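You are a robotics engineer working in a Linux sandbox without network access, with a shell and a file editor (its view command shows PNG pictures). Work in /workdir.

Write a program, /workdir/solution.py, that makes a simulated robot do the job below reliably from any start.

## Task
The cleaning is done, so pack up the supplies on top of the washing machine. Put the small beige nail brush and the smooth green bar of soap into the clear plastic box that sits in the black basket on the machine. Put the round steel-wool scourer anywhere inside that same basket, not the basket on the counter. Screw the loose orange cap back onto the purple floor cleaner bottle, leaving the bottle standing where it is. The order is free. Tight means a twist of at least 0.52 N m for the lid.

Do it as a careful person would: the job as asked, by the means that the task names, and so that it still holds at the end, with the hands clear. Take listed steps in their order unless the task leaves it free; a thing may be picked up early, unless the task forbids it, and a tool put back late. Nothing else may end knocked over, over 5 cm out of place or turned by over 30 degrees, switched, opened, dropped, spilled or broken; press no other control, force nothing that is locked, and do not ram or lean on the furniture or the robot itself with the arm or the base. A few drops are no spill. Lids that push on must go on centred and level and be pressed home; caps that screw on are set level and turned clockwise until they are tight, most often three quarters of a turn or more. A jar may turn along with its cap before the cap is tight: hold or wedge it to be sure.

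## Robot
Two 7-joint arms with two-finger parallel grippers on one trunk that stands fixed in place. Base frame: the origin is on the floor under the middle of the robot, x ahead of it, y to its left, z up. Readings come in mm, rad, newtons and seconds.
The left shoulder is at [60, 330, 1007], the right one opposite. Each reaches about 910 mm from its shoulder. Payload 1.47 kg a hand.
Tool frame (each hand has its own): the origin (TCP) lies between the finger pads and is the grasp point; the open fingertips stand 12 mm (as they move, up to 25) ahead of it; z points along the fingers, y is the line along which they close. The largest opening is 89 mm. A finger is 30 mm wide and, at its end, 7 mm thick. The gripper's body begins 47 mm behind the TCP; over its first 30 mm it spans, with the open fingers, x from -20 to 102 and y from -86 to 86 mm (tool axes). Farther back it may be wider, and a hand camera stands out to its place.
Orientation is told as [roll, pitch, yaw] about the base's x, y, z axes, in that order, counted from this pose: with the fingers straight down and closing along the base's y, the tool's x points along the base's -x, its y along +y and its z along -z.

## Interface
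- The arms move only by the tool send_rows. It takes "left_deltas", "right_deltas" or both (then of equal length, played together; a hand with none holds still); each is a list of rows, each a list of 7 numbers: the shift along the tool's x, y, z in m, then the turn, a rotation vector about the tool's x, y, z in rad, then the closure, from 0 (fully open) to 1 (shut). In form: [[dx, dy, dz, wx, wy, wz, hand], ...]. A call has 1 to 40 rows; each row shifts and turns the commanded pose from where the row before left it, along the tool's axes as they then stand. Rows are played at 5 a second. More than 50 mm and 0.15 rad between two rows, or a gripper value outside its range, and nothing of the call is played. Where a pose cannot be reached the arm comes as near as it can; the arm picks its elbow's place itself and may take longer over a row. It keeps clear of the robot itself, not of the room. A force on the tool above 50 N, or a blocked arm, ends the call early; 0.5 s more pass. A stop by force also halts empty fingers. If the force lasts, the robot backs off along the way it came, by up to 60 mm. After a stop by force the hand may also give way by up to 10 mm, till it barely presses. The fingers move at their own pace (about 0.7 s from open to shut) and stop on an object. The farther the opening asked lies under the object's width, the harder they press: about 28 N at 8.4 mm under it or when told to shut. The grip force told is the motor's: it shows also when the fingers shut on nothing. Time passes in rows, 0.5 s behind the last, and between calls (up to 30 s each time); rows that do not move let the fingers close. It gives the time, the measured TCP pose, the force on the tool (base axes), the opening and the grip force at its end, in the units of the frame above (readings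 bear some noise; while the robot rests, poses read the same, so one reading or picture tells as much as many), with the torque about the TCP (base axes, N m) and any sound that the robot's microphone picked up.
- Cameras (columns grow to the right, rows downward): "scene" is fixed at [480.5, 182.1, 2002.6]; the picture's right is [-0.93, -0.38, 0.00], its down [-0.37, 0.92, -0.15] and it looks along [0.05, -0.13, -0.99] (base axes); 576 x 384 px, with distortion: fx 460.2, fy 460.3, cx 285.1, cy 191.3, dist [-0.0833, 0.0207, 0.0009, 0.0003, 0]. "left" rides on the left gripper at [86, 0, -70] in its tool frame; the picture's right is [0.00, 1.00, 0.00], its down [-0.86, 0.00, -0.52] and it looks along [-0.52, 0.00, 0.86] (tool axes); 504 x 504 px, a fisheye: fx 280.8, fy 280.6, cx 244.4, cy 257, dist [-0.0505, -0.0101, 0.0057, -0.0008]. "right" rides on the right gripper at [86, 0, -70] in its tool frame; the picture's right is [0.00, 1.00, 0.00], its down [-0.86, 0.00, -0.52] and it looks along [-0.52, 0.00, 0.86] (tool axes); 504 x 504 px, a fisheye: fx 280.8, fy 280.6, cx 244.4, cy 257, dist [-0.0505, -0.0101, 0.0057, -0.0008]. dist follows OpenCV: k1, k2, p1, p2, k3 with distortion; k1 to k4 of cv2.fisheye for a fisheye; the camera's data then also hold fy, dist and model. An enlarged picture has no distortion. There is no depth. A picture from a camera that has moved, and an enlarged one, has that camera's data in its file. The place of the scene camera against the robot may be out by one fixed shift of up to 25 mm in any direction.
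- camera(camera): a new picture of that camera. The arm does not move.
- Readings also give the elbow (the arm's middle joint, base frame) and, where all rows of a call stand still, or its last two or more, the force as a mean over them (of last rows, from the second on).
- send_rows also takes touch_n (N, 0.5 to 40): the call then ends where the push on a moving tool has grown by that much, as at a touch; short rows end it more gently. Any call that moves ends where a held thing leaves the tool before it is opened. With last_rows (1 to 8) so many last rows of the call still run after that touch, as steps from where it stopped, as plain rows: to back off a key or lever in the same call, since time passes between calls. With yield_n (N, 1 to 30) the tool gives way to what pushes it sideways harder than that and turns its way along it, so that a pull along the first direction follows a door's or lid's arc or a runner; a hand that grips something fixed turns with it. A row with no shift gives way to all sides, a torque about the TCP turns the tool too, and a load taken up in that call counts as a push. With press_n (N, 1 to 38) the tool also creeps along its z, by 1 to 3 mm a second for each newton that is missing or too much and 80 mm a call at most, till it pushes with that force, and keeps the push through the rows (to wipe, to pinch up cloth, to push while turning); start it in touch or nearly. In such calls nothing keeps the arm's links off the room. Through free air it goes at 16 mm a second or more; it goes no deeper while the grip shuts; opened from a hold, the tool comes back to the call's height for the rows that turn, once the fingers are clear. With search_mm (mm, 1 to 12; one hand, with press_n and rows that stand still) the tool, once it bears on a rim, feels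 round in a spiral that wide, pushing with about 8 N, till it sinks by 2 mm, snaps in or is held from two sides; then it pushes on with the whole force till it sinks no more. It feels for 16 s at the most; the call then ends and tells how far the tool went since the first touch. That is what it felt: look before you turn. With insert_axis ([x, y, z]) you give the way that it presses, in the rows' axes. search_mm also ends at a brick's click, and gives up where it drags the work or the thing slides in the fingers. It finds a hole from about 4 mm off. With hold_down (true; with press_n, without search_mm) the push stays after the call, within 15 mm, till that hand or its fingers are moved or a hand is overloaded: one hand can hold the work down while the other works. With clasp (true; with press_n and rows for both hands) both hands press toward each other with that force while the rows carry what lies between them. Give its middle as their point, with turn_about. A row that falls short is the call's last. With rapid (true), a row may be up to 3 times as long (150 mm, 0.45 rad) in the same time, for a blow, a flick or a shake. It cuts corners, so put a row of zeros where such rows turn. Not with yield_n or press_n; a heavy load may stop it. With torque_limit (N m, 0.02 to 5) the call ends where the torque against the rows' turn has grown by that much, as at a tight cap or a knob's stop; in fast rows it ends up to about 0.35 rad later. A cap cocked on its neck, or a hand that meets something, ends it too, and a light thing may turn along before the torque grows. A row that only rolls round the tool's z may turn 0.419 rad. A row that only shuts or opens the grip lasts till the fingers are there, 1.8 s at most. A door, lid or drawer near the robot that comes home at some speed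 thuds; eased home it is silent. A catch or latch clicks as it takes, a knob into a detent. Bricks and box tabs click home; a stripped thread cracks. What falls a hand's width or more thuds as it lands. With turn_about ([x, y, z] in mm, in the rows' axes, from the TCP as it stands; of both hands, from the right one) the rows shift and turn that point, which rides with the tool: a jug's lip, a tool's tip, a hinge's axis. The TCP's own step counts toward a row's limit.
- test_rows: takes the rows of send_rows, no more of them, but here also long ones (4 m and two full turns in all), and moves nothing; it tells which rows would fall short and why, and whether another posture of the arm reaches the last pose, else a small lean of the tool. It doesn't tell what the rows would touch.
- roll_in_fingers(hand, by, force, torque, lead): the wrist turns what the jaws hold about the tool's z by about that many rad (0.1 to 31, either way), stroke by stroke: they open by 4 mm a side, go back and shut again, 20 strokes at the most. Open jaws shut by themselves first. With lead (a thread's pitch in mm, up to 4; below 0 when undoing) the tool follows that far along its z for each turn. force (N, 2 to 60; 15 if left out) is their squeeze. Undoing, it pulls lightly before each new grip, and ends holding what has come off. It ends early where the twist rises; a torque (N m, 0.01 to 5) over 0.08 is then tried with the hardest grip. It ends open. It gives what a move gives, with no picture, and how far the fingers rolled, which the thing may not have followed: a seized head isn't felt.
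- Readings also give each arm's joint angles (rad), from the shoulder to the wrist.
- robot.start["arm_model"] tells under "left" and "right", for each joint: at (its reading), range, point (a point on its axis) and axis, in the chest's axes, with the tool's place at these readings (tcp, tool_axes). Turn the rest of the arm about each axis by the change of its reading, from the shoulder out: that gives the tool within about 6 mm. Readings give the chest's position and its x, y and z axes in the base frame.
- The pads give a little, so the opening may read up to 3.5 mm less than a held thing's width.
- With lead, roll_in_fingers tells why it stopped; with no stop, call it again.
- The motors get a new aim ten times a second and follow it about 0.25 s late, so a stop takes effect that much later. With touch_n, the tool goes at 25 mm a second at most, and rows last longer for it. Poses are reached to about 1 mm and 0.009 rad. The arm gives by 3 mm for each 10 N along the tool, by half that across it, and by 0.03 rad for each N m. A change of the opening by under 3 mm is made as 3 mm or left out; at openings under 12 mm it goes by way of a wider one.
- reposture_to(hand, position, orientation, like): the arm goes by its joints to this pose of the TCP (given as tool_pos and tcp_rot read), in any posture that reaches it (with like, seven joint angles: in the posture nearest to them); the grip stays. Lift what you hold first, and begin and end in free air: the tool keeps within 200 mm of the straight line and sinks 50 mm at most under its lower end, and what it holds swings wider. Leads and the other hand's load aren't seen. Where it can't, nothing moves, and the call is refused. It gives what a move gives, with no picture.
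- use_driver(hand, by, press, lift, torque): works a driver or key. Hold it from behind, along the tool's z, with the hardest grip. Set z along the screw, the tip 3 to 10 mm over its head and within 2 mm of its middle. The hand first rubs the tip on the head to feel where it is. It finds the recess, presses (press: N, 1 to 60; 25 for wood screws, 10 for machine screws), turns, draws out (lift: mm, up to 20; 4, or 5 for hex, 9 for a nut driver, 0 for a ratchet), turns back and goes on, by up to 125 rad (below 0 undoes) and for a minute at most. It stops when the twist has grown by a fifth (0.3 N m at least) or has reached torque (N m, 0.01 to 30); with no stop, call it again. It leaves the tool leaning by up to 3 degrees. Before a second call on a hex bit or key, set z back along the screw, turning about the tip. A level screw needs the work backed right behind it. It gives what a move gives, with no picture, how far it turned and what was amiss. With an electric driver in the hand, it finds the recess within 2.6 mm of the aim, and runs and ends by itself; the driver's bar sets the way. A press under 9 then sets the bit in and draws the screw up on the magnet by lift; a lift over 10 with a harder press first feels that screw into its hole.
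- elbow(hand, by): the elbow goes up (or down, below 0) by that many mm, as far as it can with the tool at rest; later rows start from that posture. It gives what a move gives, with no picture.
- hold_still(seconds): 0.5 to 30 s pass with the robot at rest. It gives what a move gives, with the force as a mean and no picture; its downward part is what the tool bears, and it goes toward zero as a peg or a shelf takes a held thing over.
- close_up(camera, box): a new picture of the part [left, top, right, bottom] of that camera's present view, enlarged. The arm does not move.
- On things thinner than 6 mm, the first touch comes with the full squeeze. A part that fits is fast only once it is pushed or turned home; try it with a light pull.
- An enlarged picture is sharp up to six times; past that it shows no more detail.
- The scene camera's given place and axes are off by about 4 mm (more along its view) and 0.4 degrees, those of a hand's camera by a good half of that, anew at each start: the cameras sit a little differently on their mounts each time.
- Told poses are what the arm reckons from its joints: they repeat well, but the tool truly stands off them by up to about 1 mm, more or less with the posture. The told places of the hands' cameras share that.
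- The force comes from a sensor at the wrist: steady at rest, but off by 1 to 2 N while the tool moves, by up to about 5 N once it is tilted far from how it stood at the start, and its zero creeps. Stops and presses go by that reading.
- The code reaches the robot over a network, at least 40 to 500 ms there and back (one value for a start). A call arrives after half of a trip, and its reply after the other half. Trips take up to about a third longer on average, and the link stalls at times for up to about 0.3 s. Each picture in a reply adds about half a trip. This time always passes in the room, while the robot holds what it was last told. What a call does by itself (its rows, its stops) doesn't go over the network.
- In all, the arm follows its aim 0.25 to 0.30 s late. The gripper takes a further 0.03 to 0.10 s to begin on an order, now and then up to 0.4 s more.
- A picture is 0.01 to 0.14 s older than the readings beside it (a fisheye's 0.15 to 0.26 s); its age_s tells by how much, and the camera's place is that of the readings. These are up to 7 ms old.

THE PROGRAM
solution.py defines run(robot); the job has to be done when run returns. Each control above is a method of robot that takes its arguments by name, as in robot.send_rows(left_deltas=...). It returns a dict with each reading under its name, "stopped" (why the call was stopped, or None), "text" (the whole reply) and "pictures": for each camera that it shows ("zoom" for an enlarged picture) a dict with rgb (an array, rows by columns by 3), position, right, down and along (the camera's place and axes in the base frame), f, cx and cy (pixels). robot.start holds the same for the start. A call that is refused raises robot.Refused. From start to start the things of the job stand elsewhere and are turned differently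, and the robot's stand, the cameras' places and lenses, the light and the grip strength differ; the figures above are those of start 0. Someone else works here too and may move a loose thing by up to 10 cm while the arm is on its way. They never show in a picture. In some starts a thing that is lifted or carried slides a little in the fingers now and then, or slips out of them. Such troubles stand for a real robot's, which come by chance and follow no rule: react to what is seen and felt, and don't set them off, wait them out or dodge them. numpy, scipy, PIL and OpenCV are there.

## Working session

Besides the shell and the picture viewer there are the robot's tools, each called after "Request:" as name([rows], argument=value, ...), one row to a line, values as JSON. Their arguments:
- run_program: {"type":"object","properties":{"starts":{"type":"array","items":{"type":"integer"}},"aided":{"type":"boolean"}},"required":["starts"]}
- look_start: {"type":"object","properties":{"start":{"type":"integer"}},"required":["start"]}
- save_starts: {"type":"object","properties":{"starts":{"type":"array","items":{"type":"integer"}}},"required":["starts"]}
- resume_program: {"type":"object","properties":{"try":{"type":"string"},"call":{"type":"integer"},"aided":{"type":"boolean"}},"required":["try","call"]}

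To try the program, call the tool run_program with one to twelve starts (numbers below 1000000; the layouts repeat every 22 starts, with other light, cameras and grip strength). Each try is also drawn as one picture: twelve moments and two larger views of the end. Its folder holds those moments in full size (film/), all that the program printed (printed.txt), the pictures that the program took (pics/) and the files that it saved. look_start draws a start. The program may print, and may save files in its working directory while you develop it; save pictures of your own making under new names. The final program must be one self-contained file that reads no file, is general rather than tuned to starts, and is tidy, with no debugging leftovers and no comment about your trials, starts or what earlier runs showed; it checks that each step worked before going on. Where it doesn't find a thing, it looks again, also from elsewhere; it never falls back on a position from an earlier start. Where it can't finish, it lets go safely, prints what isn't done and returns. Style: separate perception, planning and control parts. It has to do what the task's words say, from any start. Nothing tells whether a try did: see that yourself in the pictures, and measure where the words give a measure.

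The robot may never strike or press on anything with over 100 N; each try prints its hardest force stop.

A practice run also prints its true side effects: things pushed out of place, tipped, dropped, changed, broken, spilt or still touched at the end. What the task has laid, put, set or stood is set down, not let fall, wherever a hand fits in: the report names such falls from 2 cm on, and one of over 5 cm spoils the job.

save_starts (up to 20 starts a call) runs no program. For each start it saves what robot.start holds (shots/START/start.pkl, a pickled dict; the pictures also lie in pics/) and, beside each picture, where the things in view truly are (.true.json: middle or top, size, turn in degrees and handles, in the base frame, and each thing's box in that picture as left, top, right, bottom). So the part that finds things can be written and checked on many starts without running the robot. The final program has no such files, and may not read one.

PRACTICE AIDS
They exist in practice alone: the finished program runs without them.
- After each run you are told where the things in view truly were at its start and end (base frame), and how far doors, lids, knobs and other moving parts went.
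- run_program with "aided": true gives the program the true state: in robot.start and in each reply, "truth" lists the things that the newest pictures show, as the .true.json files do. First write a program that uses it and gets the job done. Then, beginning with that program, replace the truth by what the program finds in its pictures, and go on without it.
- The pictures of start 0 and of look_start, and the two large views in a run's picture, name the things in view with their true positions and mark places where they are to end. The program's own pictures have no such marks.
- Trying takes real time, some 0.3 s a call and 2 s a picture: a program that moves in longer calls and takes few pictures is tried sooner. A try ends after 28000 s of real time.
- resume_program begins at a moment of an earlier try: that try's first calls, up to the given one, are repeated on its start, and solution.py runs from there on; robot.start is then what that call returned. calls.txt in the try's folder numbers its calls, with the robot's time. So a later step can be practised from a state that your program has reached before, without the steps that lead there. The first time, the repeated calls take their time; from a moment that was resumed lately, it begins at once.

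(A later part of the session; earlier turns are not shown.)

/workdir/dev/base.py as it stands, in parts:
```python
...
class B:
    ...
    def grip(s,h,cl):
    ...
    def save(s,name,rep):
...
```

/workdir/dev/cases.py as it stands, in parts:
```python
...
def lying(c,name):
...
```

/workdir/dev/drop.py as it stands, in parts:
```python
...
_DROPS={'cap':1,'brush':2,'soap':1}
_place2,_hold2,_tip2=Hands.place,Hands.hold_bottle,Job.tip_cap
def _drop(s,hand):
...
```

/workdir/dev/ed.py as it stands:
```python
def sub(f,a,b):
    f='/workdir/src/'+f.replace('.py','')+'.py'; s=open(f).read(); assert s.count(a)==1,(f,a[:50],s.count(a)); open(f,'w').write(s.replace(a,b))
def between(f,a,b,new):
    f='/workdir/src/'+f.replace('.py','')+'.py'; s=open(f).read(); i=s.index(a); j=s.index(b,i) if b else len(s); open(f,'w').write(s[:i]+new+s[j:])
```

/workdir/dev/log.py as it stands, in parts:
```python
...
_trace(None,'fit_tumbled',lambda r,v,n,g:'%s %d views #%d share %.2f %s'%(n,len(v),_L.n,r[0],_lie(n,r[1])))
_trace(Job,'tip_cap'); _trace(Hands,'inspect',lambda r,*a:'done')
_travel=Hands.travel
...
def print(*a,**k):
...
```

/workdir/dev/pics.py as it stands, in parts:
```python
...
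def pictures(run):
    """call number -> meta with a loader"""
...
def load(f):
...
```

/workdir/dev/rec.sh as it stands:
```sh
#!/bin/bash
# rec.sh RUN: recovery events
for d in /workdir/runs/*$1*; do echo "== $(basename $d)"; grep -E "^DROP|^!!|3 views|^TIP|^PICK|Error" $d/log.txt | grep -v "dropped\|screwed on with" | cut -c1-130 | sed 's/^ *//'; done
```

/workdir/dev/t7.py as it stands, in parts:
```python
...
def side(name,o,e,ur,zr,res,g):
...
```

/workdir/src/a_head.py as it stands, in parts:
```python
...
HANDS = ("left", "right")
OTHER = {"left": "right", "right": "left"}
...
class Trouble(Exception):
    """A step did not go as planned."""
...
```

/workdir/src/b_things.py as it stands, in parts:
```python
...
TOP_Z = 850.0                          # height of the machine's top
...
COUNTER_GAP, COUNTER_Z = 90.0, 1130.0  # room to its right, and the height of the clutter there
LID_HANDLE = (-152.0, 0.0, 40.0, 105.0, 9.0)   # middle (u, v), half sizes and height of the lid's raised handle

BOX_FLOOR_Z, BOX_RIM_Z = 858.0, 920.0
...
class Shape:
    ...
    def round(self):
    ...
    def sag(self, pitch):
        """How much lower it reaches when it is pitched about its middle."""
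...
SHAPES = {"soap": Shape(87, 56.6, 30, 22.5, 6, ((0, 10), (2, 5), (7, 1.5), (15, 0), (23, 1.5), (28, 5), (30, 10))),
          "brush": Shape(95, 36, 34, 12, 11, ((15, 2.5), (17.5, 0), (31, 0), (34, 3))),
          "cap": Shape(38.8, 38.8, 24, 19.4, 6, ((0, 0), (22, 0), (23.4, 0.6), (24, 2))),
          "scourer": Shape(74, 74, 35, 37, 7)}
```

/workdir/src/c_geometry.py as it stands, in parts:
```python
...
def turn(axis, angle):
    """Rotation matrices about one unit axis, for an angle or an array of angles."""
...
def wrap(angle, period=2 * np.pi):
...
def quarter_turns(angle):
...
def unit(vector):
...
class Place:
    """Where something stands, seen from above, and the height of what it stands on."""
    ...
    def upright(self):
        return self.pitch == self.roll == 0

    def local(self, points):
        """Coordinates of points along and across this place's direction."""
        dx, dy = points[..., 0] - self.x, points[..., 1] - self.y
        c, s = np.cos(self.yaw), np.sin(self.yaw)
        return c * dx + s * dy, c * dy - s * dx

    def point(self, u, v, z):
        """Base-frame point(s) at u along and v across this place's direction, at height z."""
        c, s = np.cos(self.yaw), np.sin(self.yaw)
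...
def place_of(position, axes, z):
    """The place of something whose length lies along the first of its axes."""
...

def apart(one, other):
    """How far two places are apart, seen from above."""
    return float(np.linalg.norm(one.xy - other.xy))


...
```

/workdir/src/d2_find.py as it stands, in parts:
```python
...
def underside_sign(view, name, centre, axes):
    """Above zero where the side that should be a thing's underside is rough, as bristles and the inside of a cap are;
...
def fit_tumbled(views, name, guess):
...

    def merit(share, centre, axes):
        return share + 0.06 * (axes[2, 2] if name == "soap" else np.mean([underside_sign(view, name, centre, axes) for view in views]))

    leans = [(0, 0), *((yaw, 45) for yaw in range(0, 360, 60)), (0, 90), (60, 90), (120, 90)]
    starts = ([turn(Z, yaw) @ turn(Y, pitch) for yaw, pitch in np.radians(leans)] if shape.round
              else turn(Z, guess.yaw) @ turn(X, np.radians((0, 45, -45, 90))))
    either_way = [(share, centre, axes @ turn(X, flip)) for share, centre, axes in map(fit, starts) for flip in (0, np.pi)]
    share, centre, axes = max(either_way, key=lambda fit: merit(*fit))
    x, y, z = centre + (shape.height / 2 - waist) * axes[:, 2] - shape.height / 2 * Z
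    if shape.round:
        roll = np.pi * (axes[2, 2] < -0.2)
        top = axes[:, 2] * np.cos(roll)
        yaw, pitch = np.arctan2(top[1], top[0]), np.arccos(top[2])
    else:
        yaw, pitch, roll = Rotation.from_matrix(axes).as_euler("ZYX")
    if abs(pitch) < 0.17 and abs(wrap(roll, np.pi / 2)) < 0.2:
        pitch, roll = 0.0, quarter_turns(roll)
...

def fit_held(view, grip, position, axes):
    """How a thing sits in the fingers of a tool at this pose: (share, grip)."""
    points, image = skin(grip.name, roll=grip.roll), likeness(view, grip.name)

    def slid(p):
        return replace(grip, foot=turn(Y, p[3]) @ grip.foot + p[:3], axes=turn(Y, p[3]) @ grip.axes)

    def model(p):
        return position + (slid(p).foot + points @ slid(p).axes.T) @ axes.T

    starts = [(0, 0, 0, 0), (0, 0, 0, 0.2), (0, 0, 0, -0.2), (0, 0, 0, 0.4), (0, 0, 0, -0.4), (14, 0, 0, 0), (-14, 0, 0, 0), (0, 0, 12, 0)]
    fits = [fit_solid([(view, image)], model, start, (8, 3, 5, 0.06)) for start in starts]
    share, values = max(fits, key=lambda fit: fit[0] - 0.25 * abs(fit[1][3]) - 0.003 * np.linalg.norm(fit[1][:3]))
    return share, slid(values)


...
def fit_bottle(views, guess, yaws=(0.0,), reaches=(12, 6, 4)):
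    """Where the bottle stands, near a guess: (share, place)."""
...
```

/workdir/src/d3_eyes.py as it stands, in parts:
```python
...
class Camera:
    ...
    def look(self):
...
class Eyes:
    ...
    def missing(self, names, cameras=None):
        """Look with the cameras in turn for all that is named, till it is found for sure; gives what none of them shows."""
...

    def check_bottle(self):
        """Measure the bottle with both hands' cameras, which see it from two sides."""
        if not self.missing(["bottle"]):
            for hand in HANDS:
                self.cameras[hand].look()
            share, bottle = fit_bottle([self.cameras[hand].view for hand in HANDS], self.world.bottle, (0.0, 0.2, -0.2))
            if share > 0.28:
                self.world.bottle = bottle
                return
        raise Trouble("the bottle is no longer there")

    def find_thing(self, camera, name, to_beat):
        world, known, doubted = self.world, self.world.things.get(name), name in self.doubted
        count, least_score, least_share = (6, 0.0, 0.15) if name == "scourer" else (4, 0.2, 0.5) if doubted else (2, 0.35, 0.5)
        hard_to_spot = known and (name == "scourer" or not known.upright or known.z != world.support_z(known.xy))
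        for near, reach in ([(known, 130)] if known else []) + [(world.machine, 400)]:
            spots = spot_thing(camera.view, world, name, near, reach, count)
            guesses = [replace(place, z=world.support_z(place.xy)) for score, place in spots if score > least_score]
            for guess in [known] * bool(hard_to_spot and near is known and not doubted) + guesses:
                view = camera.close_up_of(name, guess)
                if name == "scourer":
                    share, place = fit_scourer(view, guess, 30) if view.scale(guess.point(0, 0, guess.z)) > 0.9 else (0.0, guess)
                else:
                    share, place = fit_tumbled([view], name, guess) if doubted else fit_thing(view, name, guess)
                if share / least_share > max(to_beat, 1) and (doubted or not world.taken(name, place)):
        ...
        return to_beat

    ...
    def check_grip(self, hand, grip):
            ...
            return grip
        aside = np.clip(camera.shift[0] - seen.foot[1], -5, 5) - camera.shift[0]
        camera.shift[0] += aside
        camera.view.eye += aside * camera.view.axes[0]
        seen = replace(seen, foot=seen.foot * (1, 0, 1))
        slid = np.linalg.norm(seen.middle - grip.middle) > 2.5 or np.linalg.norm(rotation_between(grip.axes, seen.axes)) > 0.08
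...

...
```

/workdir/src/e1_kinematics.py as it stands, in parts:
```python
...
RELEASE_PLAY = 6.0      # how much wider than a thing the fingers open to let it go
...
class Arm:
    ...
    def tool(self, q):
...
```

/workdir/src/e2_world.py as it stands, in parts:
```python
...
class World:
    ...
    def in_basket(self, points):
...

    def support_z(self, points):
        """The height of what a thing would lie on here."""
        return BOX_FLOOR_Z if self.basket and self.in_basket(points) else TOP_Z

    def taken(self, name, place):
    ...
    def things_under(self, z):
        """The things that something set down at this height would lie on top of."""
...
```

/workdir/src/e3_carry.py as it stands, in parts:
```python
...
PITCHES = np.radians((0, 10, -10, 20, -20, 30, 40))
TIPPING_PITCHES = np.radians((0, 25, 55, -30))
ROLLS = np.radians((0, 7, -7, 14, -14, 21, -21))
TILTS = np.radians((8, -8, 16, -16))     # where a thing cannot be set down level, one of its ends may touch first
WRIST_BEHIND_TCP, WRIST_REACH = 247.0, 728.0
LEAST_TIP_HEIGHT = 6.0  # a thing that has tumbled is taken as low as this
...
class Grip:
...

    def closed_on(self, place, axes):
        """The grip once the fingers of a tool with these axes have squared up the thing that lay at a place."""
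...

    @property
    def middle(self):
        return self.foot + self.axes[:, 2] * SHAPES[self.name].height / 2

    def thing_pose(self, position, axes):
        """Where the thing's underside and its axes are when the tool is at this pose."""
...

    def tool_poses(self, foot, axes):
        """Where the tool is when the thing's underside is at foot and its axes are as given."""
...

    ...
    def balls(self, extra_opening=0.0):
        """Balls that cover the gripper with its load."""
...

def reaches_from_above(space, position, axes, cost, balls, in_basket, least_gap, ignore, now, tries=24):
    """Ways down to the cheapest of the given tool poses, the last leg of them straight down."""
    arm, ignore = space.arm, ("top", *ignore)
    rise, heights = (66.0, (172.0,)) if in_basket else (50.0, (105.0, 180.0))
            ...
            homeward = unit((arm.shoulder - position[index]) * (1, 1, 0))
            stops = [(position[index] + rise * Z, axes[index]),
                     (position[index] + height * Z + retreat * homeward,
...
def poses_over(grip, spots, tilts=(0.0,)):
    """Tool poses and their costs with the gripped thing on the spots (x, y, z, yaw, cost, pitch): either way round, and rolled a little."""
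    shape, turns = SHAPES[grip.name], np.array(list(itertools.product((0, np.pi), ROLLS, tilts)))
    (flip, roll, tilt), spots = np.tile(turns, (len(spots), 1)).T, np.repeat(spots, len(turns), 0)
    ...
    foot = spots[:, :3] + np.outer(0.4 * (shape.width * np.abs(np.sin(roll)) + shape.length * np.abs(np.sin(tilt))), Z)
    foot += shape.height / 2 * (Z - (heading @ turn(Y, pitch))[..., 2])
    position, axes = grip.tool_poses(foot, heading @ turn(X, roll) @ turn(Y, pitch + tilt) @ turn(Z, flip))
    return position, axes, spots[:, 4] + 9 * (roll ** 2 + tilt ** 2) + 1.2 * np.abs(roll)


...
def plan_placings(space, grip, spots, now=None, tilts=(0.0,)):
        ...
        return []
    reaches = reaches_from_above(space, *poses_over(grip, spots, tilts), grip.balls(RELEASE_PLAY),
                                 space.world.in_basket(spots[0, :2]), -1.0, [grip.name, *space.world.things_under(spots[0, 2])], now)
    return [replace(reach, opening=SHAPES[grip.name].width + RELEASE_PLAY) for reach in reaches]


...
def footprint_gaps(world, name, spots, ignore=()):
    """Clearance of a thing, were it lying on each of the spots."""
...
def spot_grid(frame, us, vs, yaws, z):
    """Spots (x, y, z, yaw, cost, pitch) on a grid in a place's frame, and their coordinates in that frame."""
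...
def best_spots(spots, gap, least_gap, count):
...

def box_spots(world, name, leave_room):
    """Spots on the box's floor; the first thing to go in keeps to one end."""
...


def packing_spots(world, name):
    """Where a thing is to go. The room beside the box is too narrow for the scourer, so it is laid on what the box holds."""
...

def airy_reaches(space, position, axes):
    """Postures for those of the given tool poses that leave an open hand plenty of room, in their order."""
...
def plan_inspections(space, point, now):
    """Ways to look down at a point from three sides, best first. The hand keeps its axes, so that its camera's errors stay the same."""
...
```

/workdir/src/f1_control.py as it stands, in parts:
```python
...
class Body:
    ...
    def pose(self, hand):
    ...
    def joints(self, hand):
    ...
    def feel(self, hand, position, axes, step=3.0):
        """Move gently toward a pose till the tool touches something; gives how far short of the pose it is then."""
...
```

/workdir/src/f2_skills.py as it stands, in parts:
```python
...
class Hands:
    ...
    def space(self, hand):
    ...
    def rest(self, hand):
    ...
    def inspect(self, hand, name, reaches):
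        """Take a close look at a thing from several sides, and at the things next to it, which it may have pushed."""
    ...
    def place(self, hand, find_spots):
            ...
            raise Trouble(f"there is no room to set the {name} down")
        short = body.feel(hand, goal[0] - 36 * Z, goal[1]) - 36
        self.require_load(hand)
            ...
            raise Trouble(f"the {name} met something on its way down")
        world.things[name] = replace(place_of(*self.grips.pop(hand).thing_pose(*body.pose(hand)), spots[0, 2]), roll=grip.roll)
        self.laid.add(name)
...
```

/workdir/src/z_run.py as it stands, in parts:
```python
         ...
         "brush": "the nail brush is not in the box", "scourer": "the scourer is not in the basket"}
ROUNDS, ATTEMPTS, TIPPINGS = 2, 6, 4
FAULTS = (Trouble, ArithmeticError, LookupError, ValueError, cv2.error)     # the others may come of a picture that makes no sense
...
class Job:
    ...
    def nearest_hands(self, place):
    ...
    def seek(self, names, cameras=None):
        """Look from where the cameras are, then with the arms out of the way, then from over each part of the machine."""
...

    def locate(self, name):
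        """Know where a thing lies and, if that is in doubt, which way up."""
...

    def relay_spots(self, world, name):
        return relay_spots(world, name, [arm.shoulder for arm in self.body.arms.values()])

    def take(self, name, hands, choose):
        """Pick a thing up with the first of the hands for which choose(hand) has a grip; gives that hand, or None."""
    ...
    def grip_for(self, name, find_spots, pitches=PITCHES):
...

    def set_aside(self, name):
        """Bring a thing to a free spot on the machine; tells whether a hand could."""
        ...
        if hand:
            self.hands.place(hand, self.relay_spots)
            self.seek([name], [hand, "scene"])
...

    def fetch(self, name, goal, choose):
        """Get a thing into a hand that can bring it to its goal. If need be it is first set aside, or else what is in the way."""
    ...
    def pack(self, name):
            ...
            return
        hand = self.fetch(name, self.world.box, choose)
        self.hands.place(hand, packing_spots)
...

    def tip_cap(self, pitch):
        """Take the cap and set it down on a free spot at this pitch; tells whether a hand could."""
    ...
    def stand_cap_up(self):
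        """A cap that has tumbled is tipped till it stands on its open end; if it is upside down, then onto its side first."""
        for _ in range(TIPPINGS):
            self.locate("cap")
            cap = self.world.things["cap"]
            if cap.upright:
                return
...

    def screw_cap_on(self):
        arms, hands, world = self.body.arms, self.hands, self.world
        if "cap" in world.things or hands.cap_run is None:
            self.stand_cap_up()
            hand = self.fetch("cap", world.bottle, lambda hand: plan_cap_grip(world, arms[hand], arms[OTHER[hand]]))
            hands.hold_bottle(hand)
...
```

```bash
cd /workdir && for s in 170 171 172; do echo == $s; grep -E "^DROP|^!!|3 views|^TIP|^PICK|^HOLD|plan_grip|check_bottle|find bottle" runs/028_start$s/log.txt | grep -v "dropped" | cut -c1-120 | sed 's/^ *//' | head -$([ $s = 172 ] && echo 42 || echo 14); done
```

```text
== 170
find bottle by left #3 (443 190 177) err (-1 -0 -3) tilt 2 z 975 
find bottle by scene #14 (443 190 177) err (-1 -0 -3) tilt 2 z 975 
PICK left cap 10
find bottle by left #20 (443 190 177) err (-1 -0 -3) tilt 2 z 975 
find bottle by left #24 (443 190 177) err (-1 -0 -3) tilt 2 z 975 
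DROP cap [([784.0, -110.0, 862.0], 180)]
find bottle by scene #36 (443 190 177) err (-1 -0 -3) tilt 2 z 975 
TIP_CAP 1.5707963267948966
plan_grip cap right -55 1.4s
PICK right cap -55
fit_tumbled cap 3 views #77 share 0.90 pitch 90 roll 0 yaw 61 z 857 err [ 1.  2. -1.] tilt 90 true 90 
TIP_CAP 0.0
plan_grip cap right None 
plan_grip cap left None 
== 171
find bottle by right #3 (451 158 121) err (0 -1 1) tilt 0 z 974 
find bottle by scene #10 (451 158 121) err (0 -1 1) tilt 0 z 974 
PICK left cap 20
find bottle by left #16 (453 162 123) err (2 3 3) tilt 0 z 974 
find bottle by left #20 (453 162 123) err (2 3 3) tilt 0 z 974 
DROP cap [([679.0, -84.0, 862.0], 180)]
find bottle by scene #32 (453 162 123) err (2 3 3) tilt 0 z 974 
fit_tumbled cap 3 views #47 share 0.79 pitch 0 roll 180 yaw 94 z 850 err [-0. -1.  0.] tilt 180 true 180 
TIP_CAP 1.5707963267948966
plan_grip cap right 30 1.7s
PICK right cap 30
fit_tumbled cap 3 views #78 share 0.88 pitch 89 roll 0 yaw -91 z 858 err [-0. -1.  1.] tilt 89 true 90 
TIP_CAP 0.0
plan_grip cap right 30 
== 172
find bottle by left #3 (513 273 77) err (1 2 -9) tilt 0 z 974 
find bottle by scene #12 (513 273 77) err (1 2 -9) tilt 0 z 974 
PICK left cap 0
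find bottle by left #18 (513 273 77) err (1 2 -9) tilt 0 z 974 
find bottle by left #21 NOT FOUND 
DROP cap [([578.0, 199.0, 868.0], 0)]
find bottle by scene #33 (513 273 77) err (1 2 -9) tilt 0 z 974 
fit_tumbled cap 3 views #45 share 0.85 pitch 0 roll 0 yaw 38 z 850 err [ 2. -1. -6.] tilt 0 true 0 
PICK left cap -40
find bottle by left #49 (514 267 90) err (2 -4 4) tilt 0 z 974 
find bottle by left #52 NOT FOUND 
HOLD_BOTTLE left
find bottle by left #59 NOT FOUND 
find bottle by scene #61 (514 267 90) err (2 -4 4) tilt 0 z 974 
find bottle by right #67 (505 282 101) err (-7 11 15) tilt 0 z 974 
!! Trouble: the bottle is no longer there
find bottle by scene #74 (512 264 86) err (-0 -7 0) tilt 0 z 974 
fit_tumbled cap 3 views #101 share 0.89 pitch 12 roll 0 yaw 7 z 854 err [ 1. -2.  1.] tilt 12 true 10 
TIP_CAP 0.0
plan_grip cap right 30 1.7s
PICK right cap 30
fit_tumbled cap 3 views #134 share 0.81 pitch 14 roll 0 yaw -0 z 854 err [-0. -2.  0.] tilt 14 true 11 
TIP_CAP 0.0
plan_grip cap right -25 1.6s
PICK right cap -25
fit_tumbled cap 3 views #165 share 0.87 pitch 13 roll 0 yaw 6 z 854 err [-1. -3.  1.] tilt 13 true 11 
TIP_CAP 0.0
plan_grip cap right 30 1.5s
PICK right cap 30
fit_tumbled cap 3 views #197 share 0.86 pitch 14 roll 0 yaw -0 z 854 err [-1. -3.  0.] tilt 14 true 12 
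TIP_CAP 0.0
plan_grip cap right -25 1.7s
PICK right cap -25
!! Trouble: the cap cannot be stood on its open end
find bottle by scene #219 (512 264 86) err (-0 -7 0) tilt 0 z 974 
fit_tumbled cap 3 views #231 share 0.74 pitch 14 roll 0 yaw 0 z 854 err [ 0. -3.  1.] tilt 14 true 11 
TIP_CAP 0.0
plan_grip cap right -25 1.6s
PICK right cap -25
fit_tumbled cap 3 views #262 share 0.87 pitch 13 roll 0 yaw 8 z 854 err [-0. -2.  1.] tilt 13 true 11 
TIP_CAP 0.0
plan_grip cap right 30 1.6s
```

```bash
cd /workdir && grep -E "^DROP|^!!|3 views|^TIP|^PICK" runs/028_start171/log.txt | grep -v "dropped" | cut -c1-120 | sed 's/^ *//' | sed -n 8,24p; grep -E "3 views" runs/028_start170/log.txt | head -3;  grep -B12 -m1 "bottle is no longer" runs/028_start172/log.txt | cut -c1-150; cd dev; python3 pics.py 028_start172 5 300 58 59 66 68 69
```

```text
PICK right cap 30
fit_tumbled cap 3 views #111 share 0.79 pitch 0 roll 180 yaw 69 z 850 err [-1. -1.  0.] tilt 180 true 180 
TIP_CAP 1.5707963267948966
PICK right cap 30
fit_tumbled cap 3 views #143 share 0.88 pitch 88 roll 0 yaw -90 z 858 err [ 0. -2. -0.] tilt 88 true 90 
TIP_CAP 0.0
PICK right cap 30
!! Trouble: the cap cannot be stood on its open end
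fit_tumbled cap 3 views #178 share 0.80 pitch 0 roll 180 yaw 79 z 850 err [-1. -1.  0.] tilt 180 true 180 
TIP_CAP 1.5707963267948966
PICK right cap 30
fit_tumbled cap 3 views #210 share 0.88 pitch 88 roll 0 yaw -91 z 858 err [ 0. -2. -0.] tilt 88 true 90 
TIP_CAP 0.0
PICK right cap 30
fit_tumbled cap 3 views #242 share 0.78 pitch 0 roll 180 yaw 75 z 850 err [-1. -0.  0.] tilt 180 true 180 
TIP_CAP 1.5707963267948966
PICK right cap 30
    fit_tumbled cap 3 views #77 share 0.90 pitch 90 roll 0 yaw 61 z 857 err [ 1.  2. -1.] tilt 90 true 90 
    fit_tumbled cap 3 views #92 share 0.87 pitch 91 roll 0 yaw 60 z 858 err [ 1.  2. -0.] tilt 91 true 90 
    fit_tumbled cap 3 views #107 share 0.91 pitch 91 roll 0 yaw 60 z 858 err [ 1.  2. -0.] tilt 91 true 90 
  #56 t66 send_r l  [ 574.   189.7 1061.2] w 38.8 28.2 F [0.1, 0.6, -0.2] -0.03 
HOLD_BOTTLE left
REST right
  #57 t70 repost l  [ 534.5  197.3 1180.4] w 38.8 27.9 F [0.6, 0.5, 0.4] -0.05 
  #58 t72 repost l  [ 503.5  267.4 1168.6] w 38.8 27.5 F [0.8, 0.1, 0.1] -0.01 
    find bottle by left #59 NOT FOUND 
    find bottle by scene #61 (514 267 90) err (2 -4 4) tilt 0 z 974 
  #62 t74 send_r r  [ 195.1 -564.  1289.9] w 84.0 0.1 F [0.2, -0.2, 0.1] 0.01 
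  #63 t77 repost r  [ 459.7 -269.9 1205.7] w 84.0 0.0 F [-0.1, 0.2, 0.1] 0.01 
  #64 t80 repost r  [ 327.2  120.5 1140. ] w 84.0 0.1 F [0.2, 0.1, 0.0] 0.05 
  #65 t82 repost r  [514.  174.8 985.4] w 84.0 0.1 F [0.0, 0.0, -0.1] 0.0 
    find bottle by right #67 (505 282 101) err (-7 11 15) tilt 0 z 974 
!! Trouble: the bottle is no longer thereTraceback (most recent call last):
  File "/workdir/dev/pics.py", line 18, in <module>
    I=np.uint8(255*(load(P[int(n)])['rgb']/255.)**.7); cv2.putText(I,n,(5,25),0,.8,(0,255,255),2); ims.append(I)
                         ~^^^^^^^^
KeyError: 58
```

View /tmp/m.png

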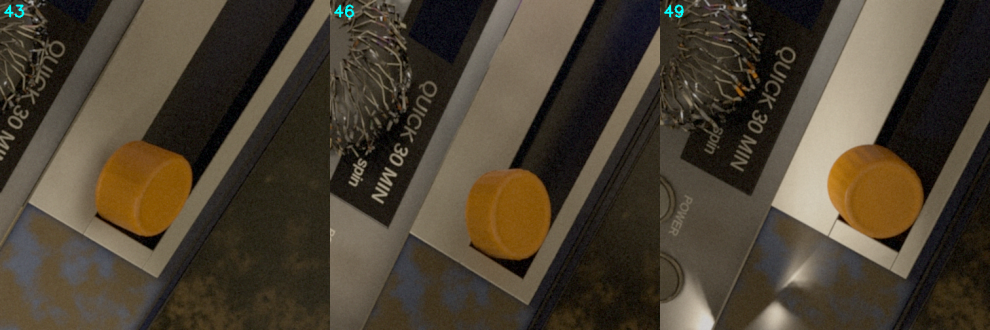

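```bash
cd /workdir/dev; python3 pics.py 028_start172 4 330 59 66 68 69 2>&1 | tail -1; cp /tmp/m.png /tmp/m1.png; python3 pics.py 028_start171 4 330 72 75 78 111; python3 -c "
from PIL import Image
a,b=Image.open('/tmp/m1.png'),Image.open('/tmp/m.png'); c=Image.new('RGB',(a.width,a.height+b.height)); c.paste(a,(0,0)); c.paste(b,(0,a.height)); c.save('/tmp/m.png')"
```

```text
(no output)
```

View /tmp/m.png

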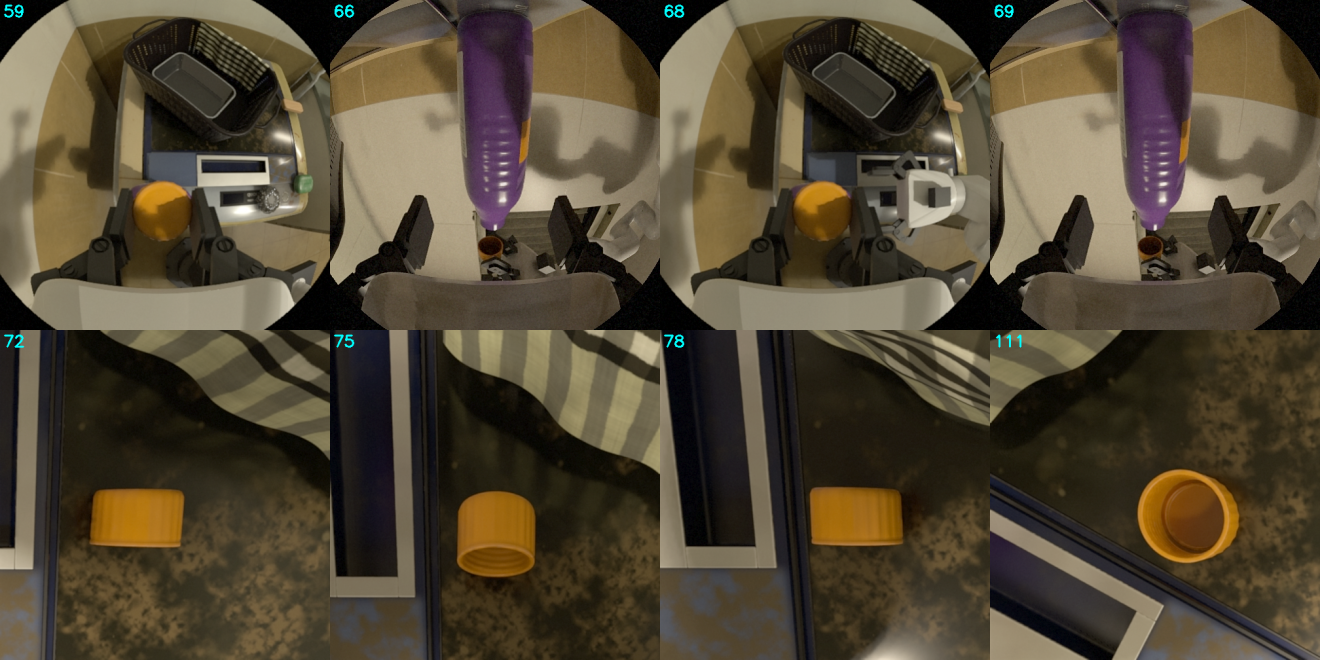

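```bash
cd /workdir/dev; sed -i 's/t.get(.tilt.),\*(np/t.get("tilt"),ax[:,2].round(1),*(np/' d37.py; OMP_NUM_THREADS=1 python3 d37.py 028 cap | awk '$1==171 || $1==170' | head -12; grep -A22 "3 views #78" ../runs/028_start171/log.txt | grep -v "fit_\|repost" | cut -c1-150; python3 - <<'EOF'
import pickle,numpy as np,json
from pics import *
P=pictures('028_start171')
for n in(72,75,78): print(json.load(open(P[n]['file'][:-3]+'json'))['position'],[t for t in P[n]['truth'] if t['name']=='lid'][0])
EOF
```

```text
170 77 cap share 0.89 err [ 1.  2. -1.] tilt 90 true 90 [ 0.5  0.9 -0. ] [-0.   0.1 -0. ] [-0. -0. -0.]
170 92 cap share 0.88 err [ 1.  2. -0.] tilt 91 true 90 [ 0.5  0.9 -0. ] [-0.   0.3 -0. ] [ 0. -0.  0.]
170 107 cap share 0.91 err [ 0.  2. -0.] tilt 91 true 90 [ 0.5  0.9 -0. ] [-0.   0.3 -0. ] [ 0. -0.  0.]
170 122 cap share 0.86 err [ 1.  2. -0.] tilt 91 true 90 [ 0.5  0.9 -0. ] [ 0.   0.3 -0. ] [ 0. -0.  0.]
170 137 cap share 0.84 err [ 1.  2. -0.] tilt 91 true 90 [ 0.5  0.9 -0. ] [ 0.   0.3 -0. ] [ 0. -0.  0.]
171 47 cap share 0.79 err [-0. -1.  0.] tilt 180 true 180 [ 0.  0. -1.] [1.1 0.7 0.8] [0. 0. 0.]
171 78 cap share 0.89 err [-0. -1.  1.] tilt 89 true 90 [-0. -1.  0.] [ 0. -0.  0.] [-0. -0.  0.]
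171 111 cap share 0.78 err [-1. -1.  0.] tilt 180 true 180 [ 0. -0. -1.] [1.3 0.6 0.7] [0. 0. 0.]
171 143 cap share 0.85 err [ 0. -2. -0.] tilt 87 true 90 [-0. -1.  0.] [ 0. -0.  0.] [-0. -0.  0.]
171 178 cap share 0.80 err [-1. -1.  0.] tilt 180 true 180 [ 0. -0. -1.] [1.3 0.6 0.7] [0. 0. 0.]
171 210 cap share 0.90 err [ 0. -2. -0.] tilt 88 true 90 [-0. -1.  0.] [ 0. -0.  0.] [ 0. -0. -0.]
171 242 cap share 0.78 err [-2. -0.  0.] tilt 180 true 180 [ 0. -0. -1.] [1.3 0.5 0.6] [0. 0. 0.]
    inspect done 
TIP_CAP 0.0
    plan_grip cap right 30 
REST left
PICK right cap 30
    find cap by right #82 (614 -49 -91) err (-0 -0 0) tilt 90 z 869 
  #83 t120 send_r r  [613.5 -71.1 983.6] w 66.3 0.0 F [0.3, -0.4, 0.2] 0.04 
  #84 t122 send_r r  [613.7 -70.2 927.4] w 66.3 0.1 F [0.5, -0.3, 0.0] 0.06 
    find cap by right #86 (614 -50 -91) err (-0 -1 0) tilt 90 z 869 
  #87 t124 send_r r  [613.5 -70.3 928.8] w 66.3 0.1 F [0.1, -0.3, 0.1] 0.01 
  #88 t127 send_r r {'touch_n': 3} [613.1 -69.7 878.6] w 66.3 0.0 F [0.2, -0.5, 1.0] 0.03 stopped in row 11 (right hand): TOUCH
  #89 t128 send_r r  [613.  -71.2 880.6] w 66.3 0.0 F [0.3, -0.1, 0.3] 0.03 
  #90 t130 send_r r  [613.1 -71.1 881.3] w 39.4 27.6 F [-0.4, -0.6, 1.4] -0.01 
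  #91 t132 send_r r  [613.5 -71.1 984. ] w 39.4 27.8 F [0.1, -0.2, 0.0] 0.0 
PLACE right 
    check_grip cap change [0. 0. 0.] 0.0 shift 0.0 err [ 1.8  0.4 -2.3] tilt 179 
  #94 t140 send_r r  [613.3 -80.  933.4] w 39.4 27.4 F [0.2, -0.6, 0.0] 0.02 
[528.2, -51.6, 1131.9] {'name': 'lid', 'centre': [614.0, -49.0, 869.0], 'size': [40.0, 40.0, 24.0], 'yaw': -1.0, 'tilt': 90, 'foot_top_z': [843.0, 896.0]}
[613.0, -160.4, 1131.7] {'name': 'lid', 'centre': [614.0, -49.0, 869.0], 'size': [40.0, 40.0, 24.0], 'yaw': -1.0, 'tilt': 90, 'foot_top_z': [843.0, 896.0]}
[697.2, -50.9, 1134.7] {'name': 'lid', 'centre': [614.0, -49.0, 869.0], 'size': [40.0, 40.0, 24.0], 'yaw': -1.0, 'tilt': 90, 'foot_top_z': [843.0, 896.0]}
```

```bash
cd /workdir/dev && grep -n "LID_HANDLE\|place_of" ../src/*.py ../dev/*.py | grep -v "^../dev/[dpt][0-9]" | cut -c1-140; python3 - <<'EOF'
from ed import *
sub('b_things',"LID_HANDLE = (-152.0, 0.0, 40.0, 105.0, 9.0)   # middle (u, v), half sizes and height of the lid's raised handle",
"BAR_START, BAR_END, BAR_HALF_LENGTH, BAR_Z = -179.0, -96.0, 215.0, 856.0     # the raised bar along the front of the lid")
sub('c_geometry','''        return self.pitch == self.roll == 0
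''','''        return self.pitch == self.roll == 0

    @property
    def on_its_side(self):
        return abs(np.sin(self.roll)) > np.sqrt(0.5)

    @property
    def axes(self):
        return turn(Z, self.yaw) @ turn(Y, self.pitch) @ turn(X, self.roll)
''')
sub('c_geometry','''def apart(one, other):''','''def lying(shape, middle, axes, slack):
    """The place of a thing with this middle and these axes; within the slack of resting flat on a side, it does so."""
    if shape.round:
        roll = np.pi * (axes[2, 2] < -0.5)
        top = axes[:, 2] * np.cos(roll)
        yaw, pitch = np.arctan2(top[1], top[0]), np.arctan2(np.hypot(*top[:2]), top[2])
    else:
        yaw, pitch, roll = Rotation.from_matrix(axes).as_euler("ZYX")
    if abs(pitch) < slack and abs(wrap(roll, np.pi / 2)) < slack:
        pitch, roll = 0.0, quarter_turns(roll)
    return Place(middle[0], middle[1], yaw, middle[2] - shape.height / 2, pitch, roll)


def apart(one, other):''')
between('d2_find','''    x, y, z = centre + (shape.height / 2 - waist)''','def fit_held','''    place = lying(shape, centre + (shape.height / 2 - waist) * axes[:, 2], axes, 0.18)
    floor = guess.z + shape.sag(place.pitch) * shape.round
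    return share, place if abs(place.z - floor) > 7 else replace(place, z=floor)


''')
between('d2_find','''    def merit(share''','''    leans = ''','''    def merit(share, centre, axes):
        signs = [axes[2, 2]] if name == "soap" else [underside_sign(view, name, centre, axes) for view in views]
        return share + 0.06 * np.mean(signs) + 0.004 * axes[:, 2] @ guess.axes[:, 2]

''')
between('d3_eyes','    def check_bottle(self)','    def find_thing','''    def check_bottle(self):
        """Measure the bottle from two sides: with both hands' cameras or, where one has no view of it, with the scene camera."""
        if not self.missing(["bottle"]):
            for pair in itertools.combinations([self.cameras[name] for name in (*HANDS, "scene")], 2):
                for camera in pair:
                    camera.look()
                share, bottle = fit_bottle([camera.view for camera in pair], self.world.bottle, (0.0, 0.2, -0.2))
                if share > 0.28:
                    self.world.bottle = bottle
                    return
        raise Trouble("the bottle is no longer there")

''')
sub('d3_eyes','camera.shift[0] - seen.foot[1]','camera.shift[0] - seen.middle[1]')
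sub('d3_eyes','foot=seen.foot * (1, 0, 1))','foot=seen.foot - seen.middle[1] * Y)')
sub('e2_world','''    def support_z(self, points):
        """The height of what a thing would lie on here."""
        return BOX_FLOOR_Z if self.basket and self.in_basket(points) else TOP_Z
''','''    def support_z(self, point):
        """The height of what a thing would lie on here."""
        if self.basket and self.in_basket(point):
            return BOX_FLOOR_Z
        u, v = self.machine.local(point)
        return BAR_Z if BAR_START < u < BAR_END and abs(v) < BAR_HALF_LENGTH else TOP_Z
''')
sub('e3_carry','TIPPING_PITCHES = np.radians((0, 25, 55, -30))','TIPPING_PITCHES = np.radians((0, 25, 55, -30, 90, -90))')
sub('e3_carry','WRIST_BEHIND_TCP, WRIST_REACH','''TOPPLING_ROLL = np.radians(50)           # a brush that is set down this far off its side falls onto its back
TOPPLING_LIFT = 13.0                     # room for the finger that is then under it
WRIST_BEHIND_TCP, WRIST_REACH''')
between('e3_carry','    def closed_on','    @property\n    def middle','''    def closed_on(self, place, tool):
        """The grip once the fingers of a tool with these axes have squared up the thing that lay at a place.

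        The axes of a thing that lay on its side are taken askew, so that it topples where they are set down level.
        """
        roll = quarter_turns(place.roll) * np.sign(tool[:, 1] @ turn(Z, place.yaw)[:, 1])
        askew = TOPPLING_ROLL * np.round(np.sin(roll))
        axes = self.axes @ turn(X, -askew)
        return replace(self, foot=self.middle - axes[:, 2] * SHAPES[self.name].height / 2, axes=axes, roll=roll + askew)

    @property
    def topples(self):
        return abs(wrap(self.roll, np.pi / 2)) > 0.1

''')
sub('e3_carry','''    def tool_poses(self, foot, axes):''','''    def released(self, position, axes):
        """How the thing comes to lie when a tool at this pose lets go of it."""
        return lying(SHAPES[self.name], position + axes @ self.middle, axes @ self.axes @ turn(X, self.roll), np.pi / 4)

    def tool_poses(self, foot, axes):''')
sub('e3_carry','''ignore, now, tries=24):
    """Ways down to the cheapest of the given tool poses, the last leg of them straight down."""
    arm, ignore = space.arm, ("top", *ignore)''','''ignore, now, slanted=False):
    """Ways down to the cheapest of the given tool poses; their last leg goes straight down or, if slanted, along the fingers."""
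    arm, ignore, tries = space.arm, ("top", *ignore), 24''')
sub('e3_carry','stops = [(position[index] + rise * Z, axes[index]),','stops = [(position[index] + rise * (-1.2 * axes[index, :, 2] if slanted else Z), axes[index]),')
sub('e3_carry','itertools.product((0, np.pi), ROLLS, tilts)','itertools.product((0, np.pi), ROLLS[:1] if grip.topples else ROLLS, tilts)')
sub('e3_carry','''(heading @ turn(Y, pitch))[..., 2])
''','''(heading @ turn(Y, pitch))[..., 2]) + grip.topples * TOPPLING_LIFT * Z
''')
sub('e3_carry','''    reaches = reaches_from_above(space, *poses_over(grip, spots, tilts), grip.balls(RELEASE_PLAY),
                                 space.world.in_basket(spots[0, :2]), -1.0, [grip.name, *space.world.things_under(spots[0, 2])], now)''',
'''    reaches = reaches_from_above(space, *poses_over(grip, spots, tilts), grip.balls(RELEASE_PLAY), space.world.in_basket(spots[0, :2]),
                                 -1.0, [grip.name, *space.world.things_under(spots[0, 2])], now, grip.topples)''')
between('e3_carry','def box_spots','def packing_spots','''def half_extent(name, yaw):
    """How far a thing that is turned by yaw reaches from its middle, along the direction that yaw counts from."""
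    shape = SHAPES[name]
    return shape.corner + np.abs([np.cos(yaw), np.sin(yaw)]).T @ (shape.length / 2 - shape.corner, shape.width / 2 - shape.corner)


def box_spots(world, name, leave_room):
    """Spots on the box's floor; the first thing to go in keeps to one end."""
    spots, u, _, yaw = spot_grid(world.box, np.arange(-52, 53, 4), (-4, 0, 4), np.radians(np.arange(0, 180, 15)), BOX_FLOOR_Z)
    gap = footprint_gaps(world, name, spots)
    if leave_room:
        spots[:, 4] = 0.06 * np.maximum(14 + half_extent(name, yaw) - np.abs(u), 0)
        gap[np.abs(u) < half_extent(name, yaw)] = -np.inf
    return best_spots(spots, gap, 0.5, 90)


''')
between('e3_carry','def relay_spots','def airy_reaches','''def free_spots(world, name, shoulders):
    """Free spots on the flat part of the machine's lid, those that are nearest to both shoulders first."""
    spots, u, _, yaw = spot_grid(world.machine, np.arange(-70, 120, 22), np.arange(-190, 200, 25), np.radians(np.arange(0, 180, 30)), TOP_Z)
    spots[:, 4] = np.max([np.linalg.norm(spots[:, :2] - shoulder[:2], axis=1) for shoulder in shoulders], 0) / 120
    gap = footprint_gaps(world, name, spots)
    gap[(u - half_extent(name, yaw) < BAR_END + 3) | world.in_basket(spots[:, :2])] = -np.inf
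    return best_spots(spots, gap / 12, 2.5, 60)


def tipped(spots, name, pitch, facing):
    """The same spots for a thing that is to lie pitched on them toward either end, by preference in the direction facing."""
    spots = np.vstack([spots + (0, 0, SHAPES[name].sag(pitch), 0, 0, way) for way in {pitch, -pitch}])
    spots[:, 4] -= np.sin(spots[:, 5]) * np.cos(spots[:, 3] - facing)
    return spots


''')
sub('f2_skills','''        short = body.feel(hand, goal[0] - 36 * Z, goal[1]) - 36''','''        short = body.feel(hand, goal[0] + 36 * unit(goal[0] - body.pose(hand)[0]), goal[1]) - 36''')
sub('f2_skills','''replace(place_of(*self.grips.pop(hand).thing_pose(*body.pose(hand)), spots[0, 2]), roll=grip.roll)''','''replace(self.grips.pop(hand).released(*body.pose(hand)), z=spots[0, 2])''')
between('z_run','    def locate(self','    def take(self','''    def inspect(self, name):
        """Tell which way up a thing lies, with the nearest hand that has room for a close look."""
        place, hands = self.world.things[name], self.hands
        for hand in self.nearest_hands(place):
            hands.rest(OTHER[hand])
            if reaches := plan_inspections(hands.space(hand), place.point(0, 0, place.z + 15), self.body.joints(hand)):
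                hands.inspect(hand, name, reaches)
                return

    def locate(self, name):
        """Know where a thing lies and, if that is in doubt, which way up."""
        if name in self.eyes.doubted or name not in self.world.things:
            self.world.things.pop(name, None)
            self.seek([name])
        if name in self.eyes.doubted:
            self.inspect(name)
            self.eyes.doubted.remove(name)

    def free_spots(self, world, name):
        return free_spots(world, name, [arm.shoulder for arm in self.body.arms.values()])

''')
between('z_run','    def set_aside','    def fetch','''    def set_aside(self, name, pitch=0.0):
        """Bring a thing to a free spot on the machine and set it down there at this pitch; tells whether a hand could."""
        place = self.world.things[name]

        def spots(world, name):
            """A cap on its side is best taken up again with its top toward the machine's front."""
            return tipped(self.free_spots(world, name), name, pitch, world.machine.yaw + np.pi + place.roll)

        pitches = TIPPING_PITCHES if name == "cap" and not place.upright else PITCHES
        hand = self.take(name, self.nearest_hands(place), self.grip_for(name, spots, pitches))
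        if hand:
            self.hands.place(hand, spots)
            if place.upright:
                self.seek([name], [hand, "scene"])
            else:
                self.inspect(name)
        return bool(hand)

    def set_right(self, name):
        """Set a thing that has tumbled down anew till it lies well. A cap that is upside down goes by way of its side."""
        for _ in range(TIPPINGS):
            place = self.world.things[name]
            if place.upright or name != "cap" and not place.on_its_side:
                return
            pitches = [0.0] if name != "cap" else [np.pi / 2, 0.0] if place.roll else [0.0, np.pi / 2]
            if not any(self.set_aside(name, pitch) for pitch in pitches):
                break
        raise Trouble(f"the {name} cannot be set the right way up")

''')
sub('z_run','self.hands.place(hand, self.relay_spots)','self.hands.place(hand, self.free_spots)')
sub('z_run','''        hand = self.fetch(name, self.world.box, choose)''','''        self.set_right(name)
        hand = self.fetch(name, self.world.box, choose)''')
between('z_run','    def tip_cap','    def screw_cap_on','')
sub('z_run','''            self.stand_cap_up()
''','''            self.locate("cap")
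            self.set_right("cap")
''')
sub('z_run','TIPPINGS = 2, 6, 4','TIPPINGS = 2, 6, 5')
EOF
sed -i "s/_trace(Job,'tip_cap')/_trace(Job,'set_aside')/" log.py; sed -i "s/Job.tip_cap/Job.set_right/g" drop.py; sed -i 's/\^TIP/^SET_A/' rec.sh; cd .. ; export OMP_NUM_THREADS=1; python3 dev/fake.py 0 1 2 3 4 5 6 7 8 9 10 | grep ===== > /tmp/a & python3 dev/fake.py 11 12 13 14 15 16 17 18 19 20 21 | grep "=====\|Trouble"; wait; cat /tmp/a
```

```text
../src/b_things.py:11:LID_HANDLE = (-152.0, 0.0, 40.0, 105.0, 9.0)   # middle (u, v), half sizes and height of the lid's raised handle
../src/c_geometry.py:101:def place_of(position, axes, z):
../src/e3_carry.py:225:    on_handle = outline_distance(u - LID_HANDLE[0], v - LID_HANDLE[1], *LID_HANDLE[2:4], 5.0) < SHAPES[name].length /
../src/f2_skills.py:159:        world.things[name] = replace(place_of(*self.grips.pop(hand).thing_pose(*body.pose(hand)), spots[0, 2]), roll
../src/f2_skills.py:211:        yaw = place_of(*grip.thing_pose(*hover), NECK_Z).yaw
../dev/fake.py:29:                    else: s.W.things[n]=place_of(f,A,TOP_Z if f[2]<854 else BOX_FLOOR_Z if f[2]<870 else 890.)
===== 11 LEFT [] cpu 20 calls 100 r cap:l10 lllrrrrrr soap:l-30 llll brush:l-30 llll scourer:l-30 lllll
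===== 12 LEFT [] cpu 31 calls 117 r cap:l20 lllrrrrrrr soap:l-10 llll brush:r0 rrrrr brush:l0 llll scourer:l-10 lllll
===== 13 LEFT [] cpu 20 calls 99 r cap:l10 lllrrrrrr soap:l-10 lll brush:l-40 llll scourer:l-10 lllll
===== 14 LEFT [] cpu 18 calls 99 r cap:l10 lllrrrrrr soap:l0 lll brush:l-20 llll scourer:l0 lllll
===== 15 LEFT [] cpu 19 calls 100 r cap:l10 lllrrrrrrr soap:l-10 lll brush:l-20 llll scourer:l-10 lllll
===== 16 LEFT [] cpu 26 calls 115 r cap:l10 lllrrrrrr soap:l-20 llll brush:r0 rrrrr brush:l-20 lll scourer:l10 lllll
===== 17 LEFT [] cpu 16 calls 103 r cap:l20 llllrrrrr soap:l-20 llll brush:r-30 rrrrrr scourer:l-30 lllll
===== 18 LEFT [] cpu 26 calls 117 r cap:l0 lllrrrrrrr soap:l-10 lllll brush:r0 rrrrr brush:l-20 lll scourer:l-20 lllll
===== 19 LEFT [] cpu 26 calls 116 r cap:l10 lllrrrrrr soap:l-20 llll brush:r0 rrrrr brush:l-10 llll scourer:l-30 lllll
===== 20 LEFT [] cpu 26 calls 114 r cap:l10 lllrrrrr soap:l-20 llll brush:r0 rrrrr brush:l-20 lll scourer:l-20 lllll
===== 21 LEFT [] cpu 24 calls 99 l cap:r0 rrrlllllll soap:r0 rr brush:r10 rrrr scourer:r-10 rrrrr
===== 0 LEFT [] cpu 24 calls 99 r cap:l20 lllrrrrrr soap:l0 lll brush:l-30 llll scourer:l0 lllll
===== 1 LEFT [] cpu 19 calls 99 r cap:l10 lllrrrrrr soap:l-20 lll brush:l-20 llll scourer:l-20 lllll
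===== 2 LEFT [] cpu 24 calls 102 r cap:l20 lllrrrrr soap:l-20 llll brush:r-30 rrrrrr scourer:l10 lllll
===== 3 LEFT [] cpu 19 calls 99 r cap:l10 lllrrrrrr soap:l-20 lll brush:l-20 llll scourer:l-20 lllll
===== 4 LEFT [] cpu 21 calls 99 r cap:l20 llllrrrrr soap:l0 lll brush:l-30 llll scourer:l10 lllll
===== 5 LEFT [] cpu 28 calls 116 r cap:l20 lllrrrrrr soap:l-10 lllll brush:r0 rrrrr brush:l-20 lll scourer:l-10 lllll
===== 6 LEFT [] cpu 27 calls 115 r cap:l20 lllrrrrr soap:l-20 llll brush:r0 rrrrr brush:l-10 llll scourer:l-30 lllll
===== 7 LEFT [] cpu 15 calls 103 r cap:l10 lllrrrrrrrrrr soap:l0 lll brush:l-20 llll scourer:l-10 lllll
===== 8 LEFT [] cpu 32 calls 118 r cap:l10 lllrrrrrrrr soap:l-10 llll brush:r10 rrrrr brush:l-10 llll scourer:l-10 lllll
===== 9 LEFT [] cpu 32 calls 118 r cap:l10 lllrrrrrrr soap:l-30 lllll brush:r0 rrrrr brush:l-30 llll scourer:l-30 lllll
===== 10 LEFT [] cpu 18 calls 99 r cap:l10 lllrrrrrr soap:l0 lll brush:l-30 llll scourer:l-10 lllll
```

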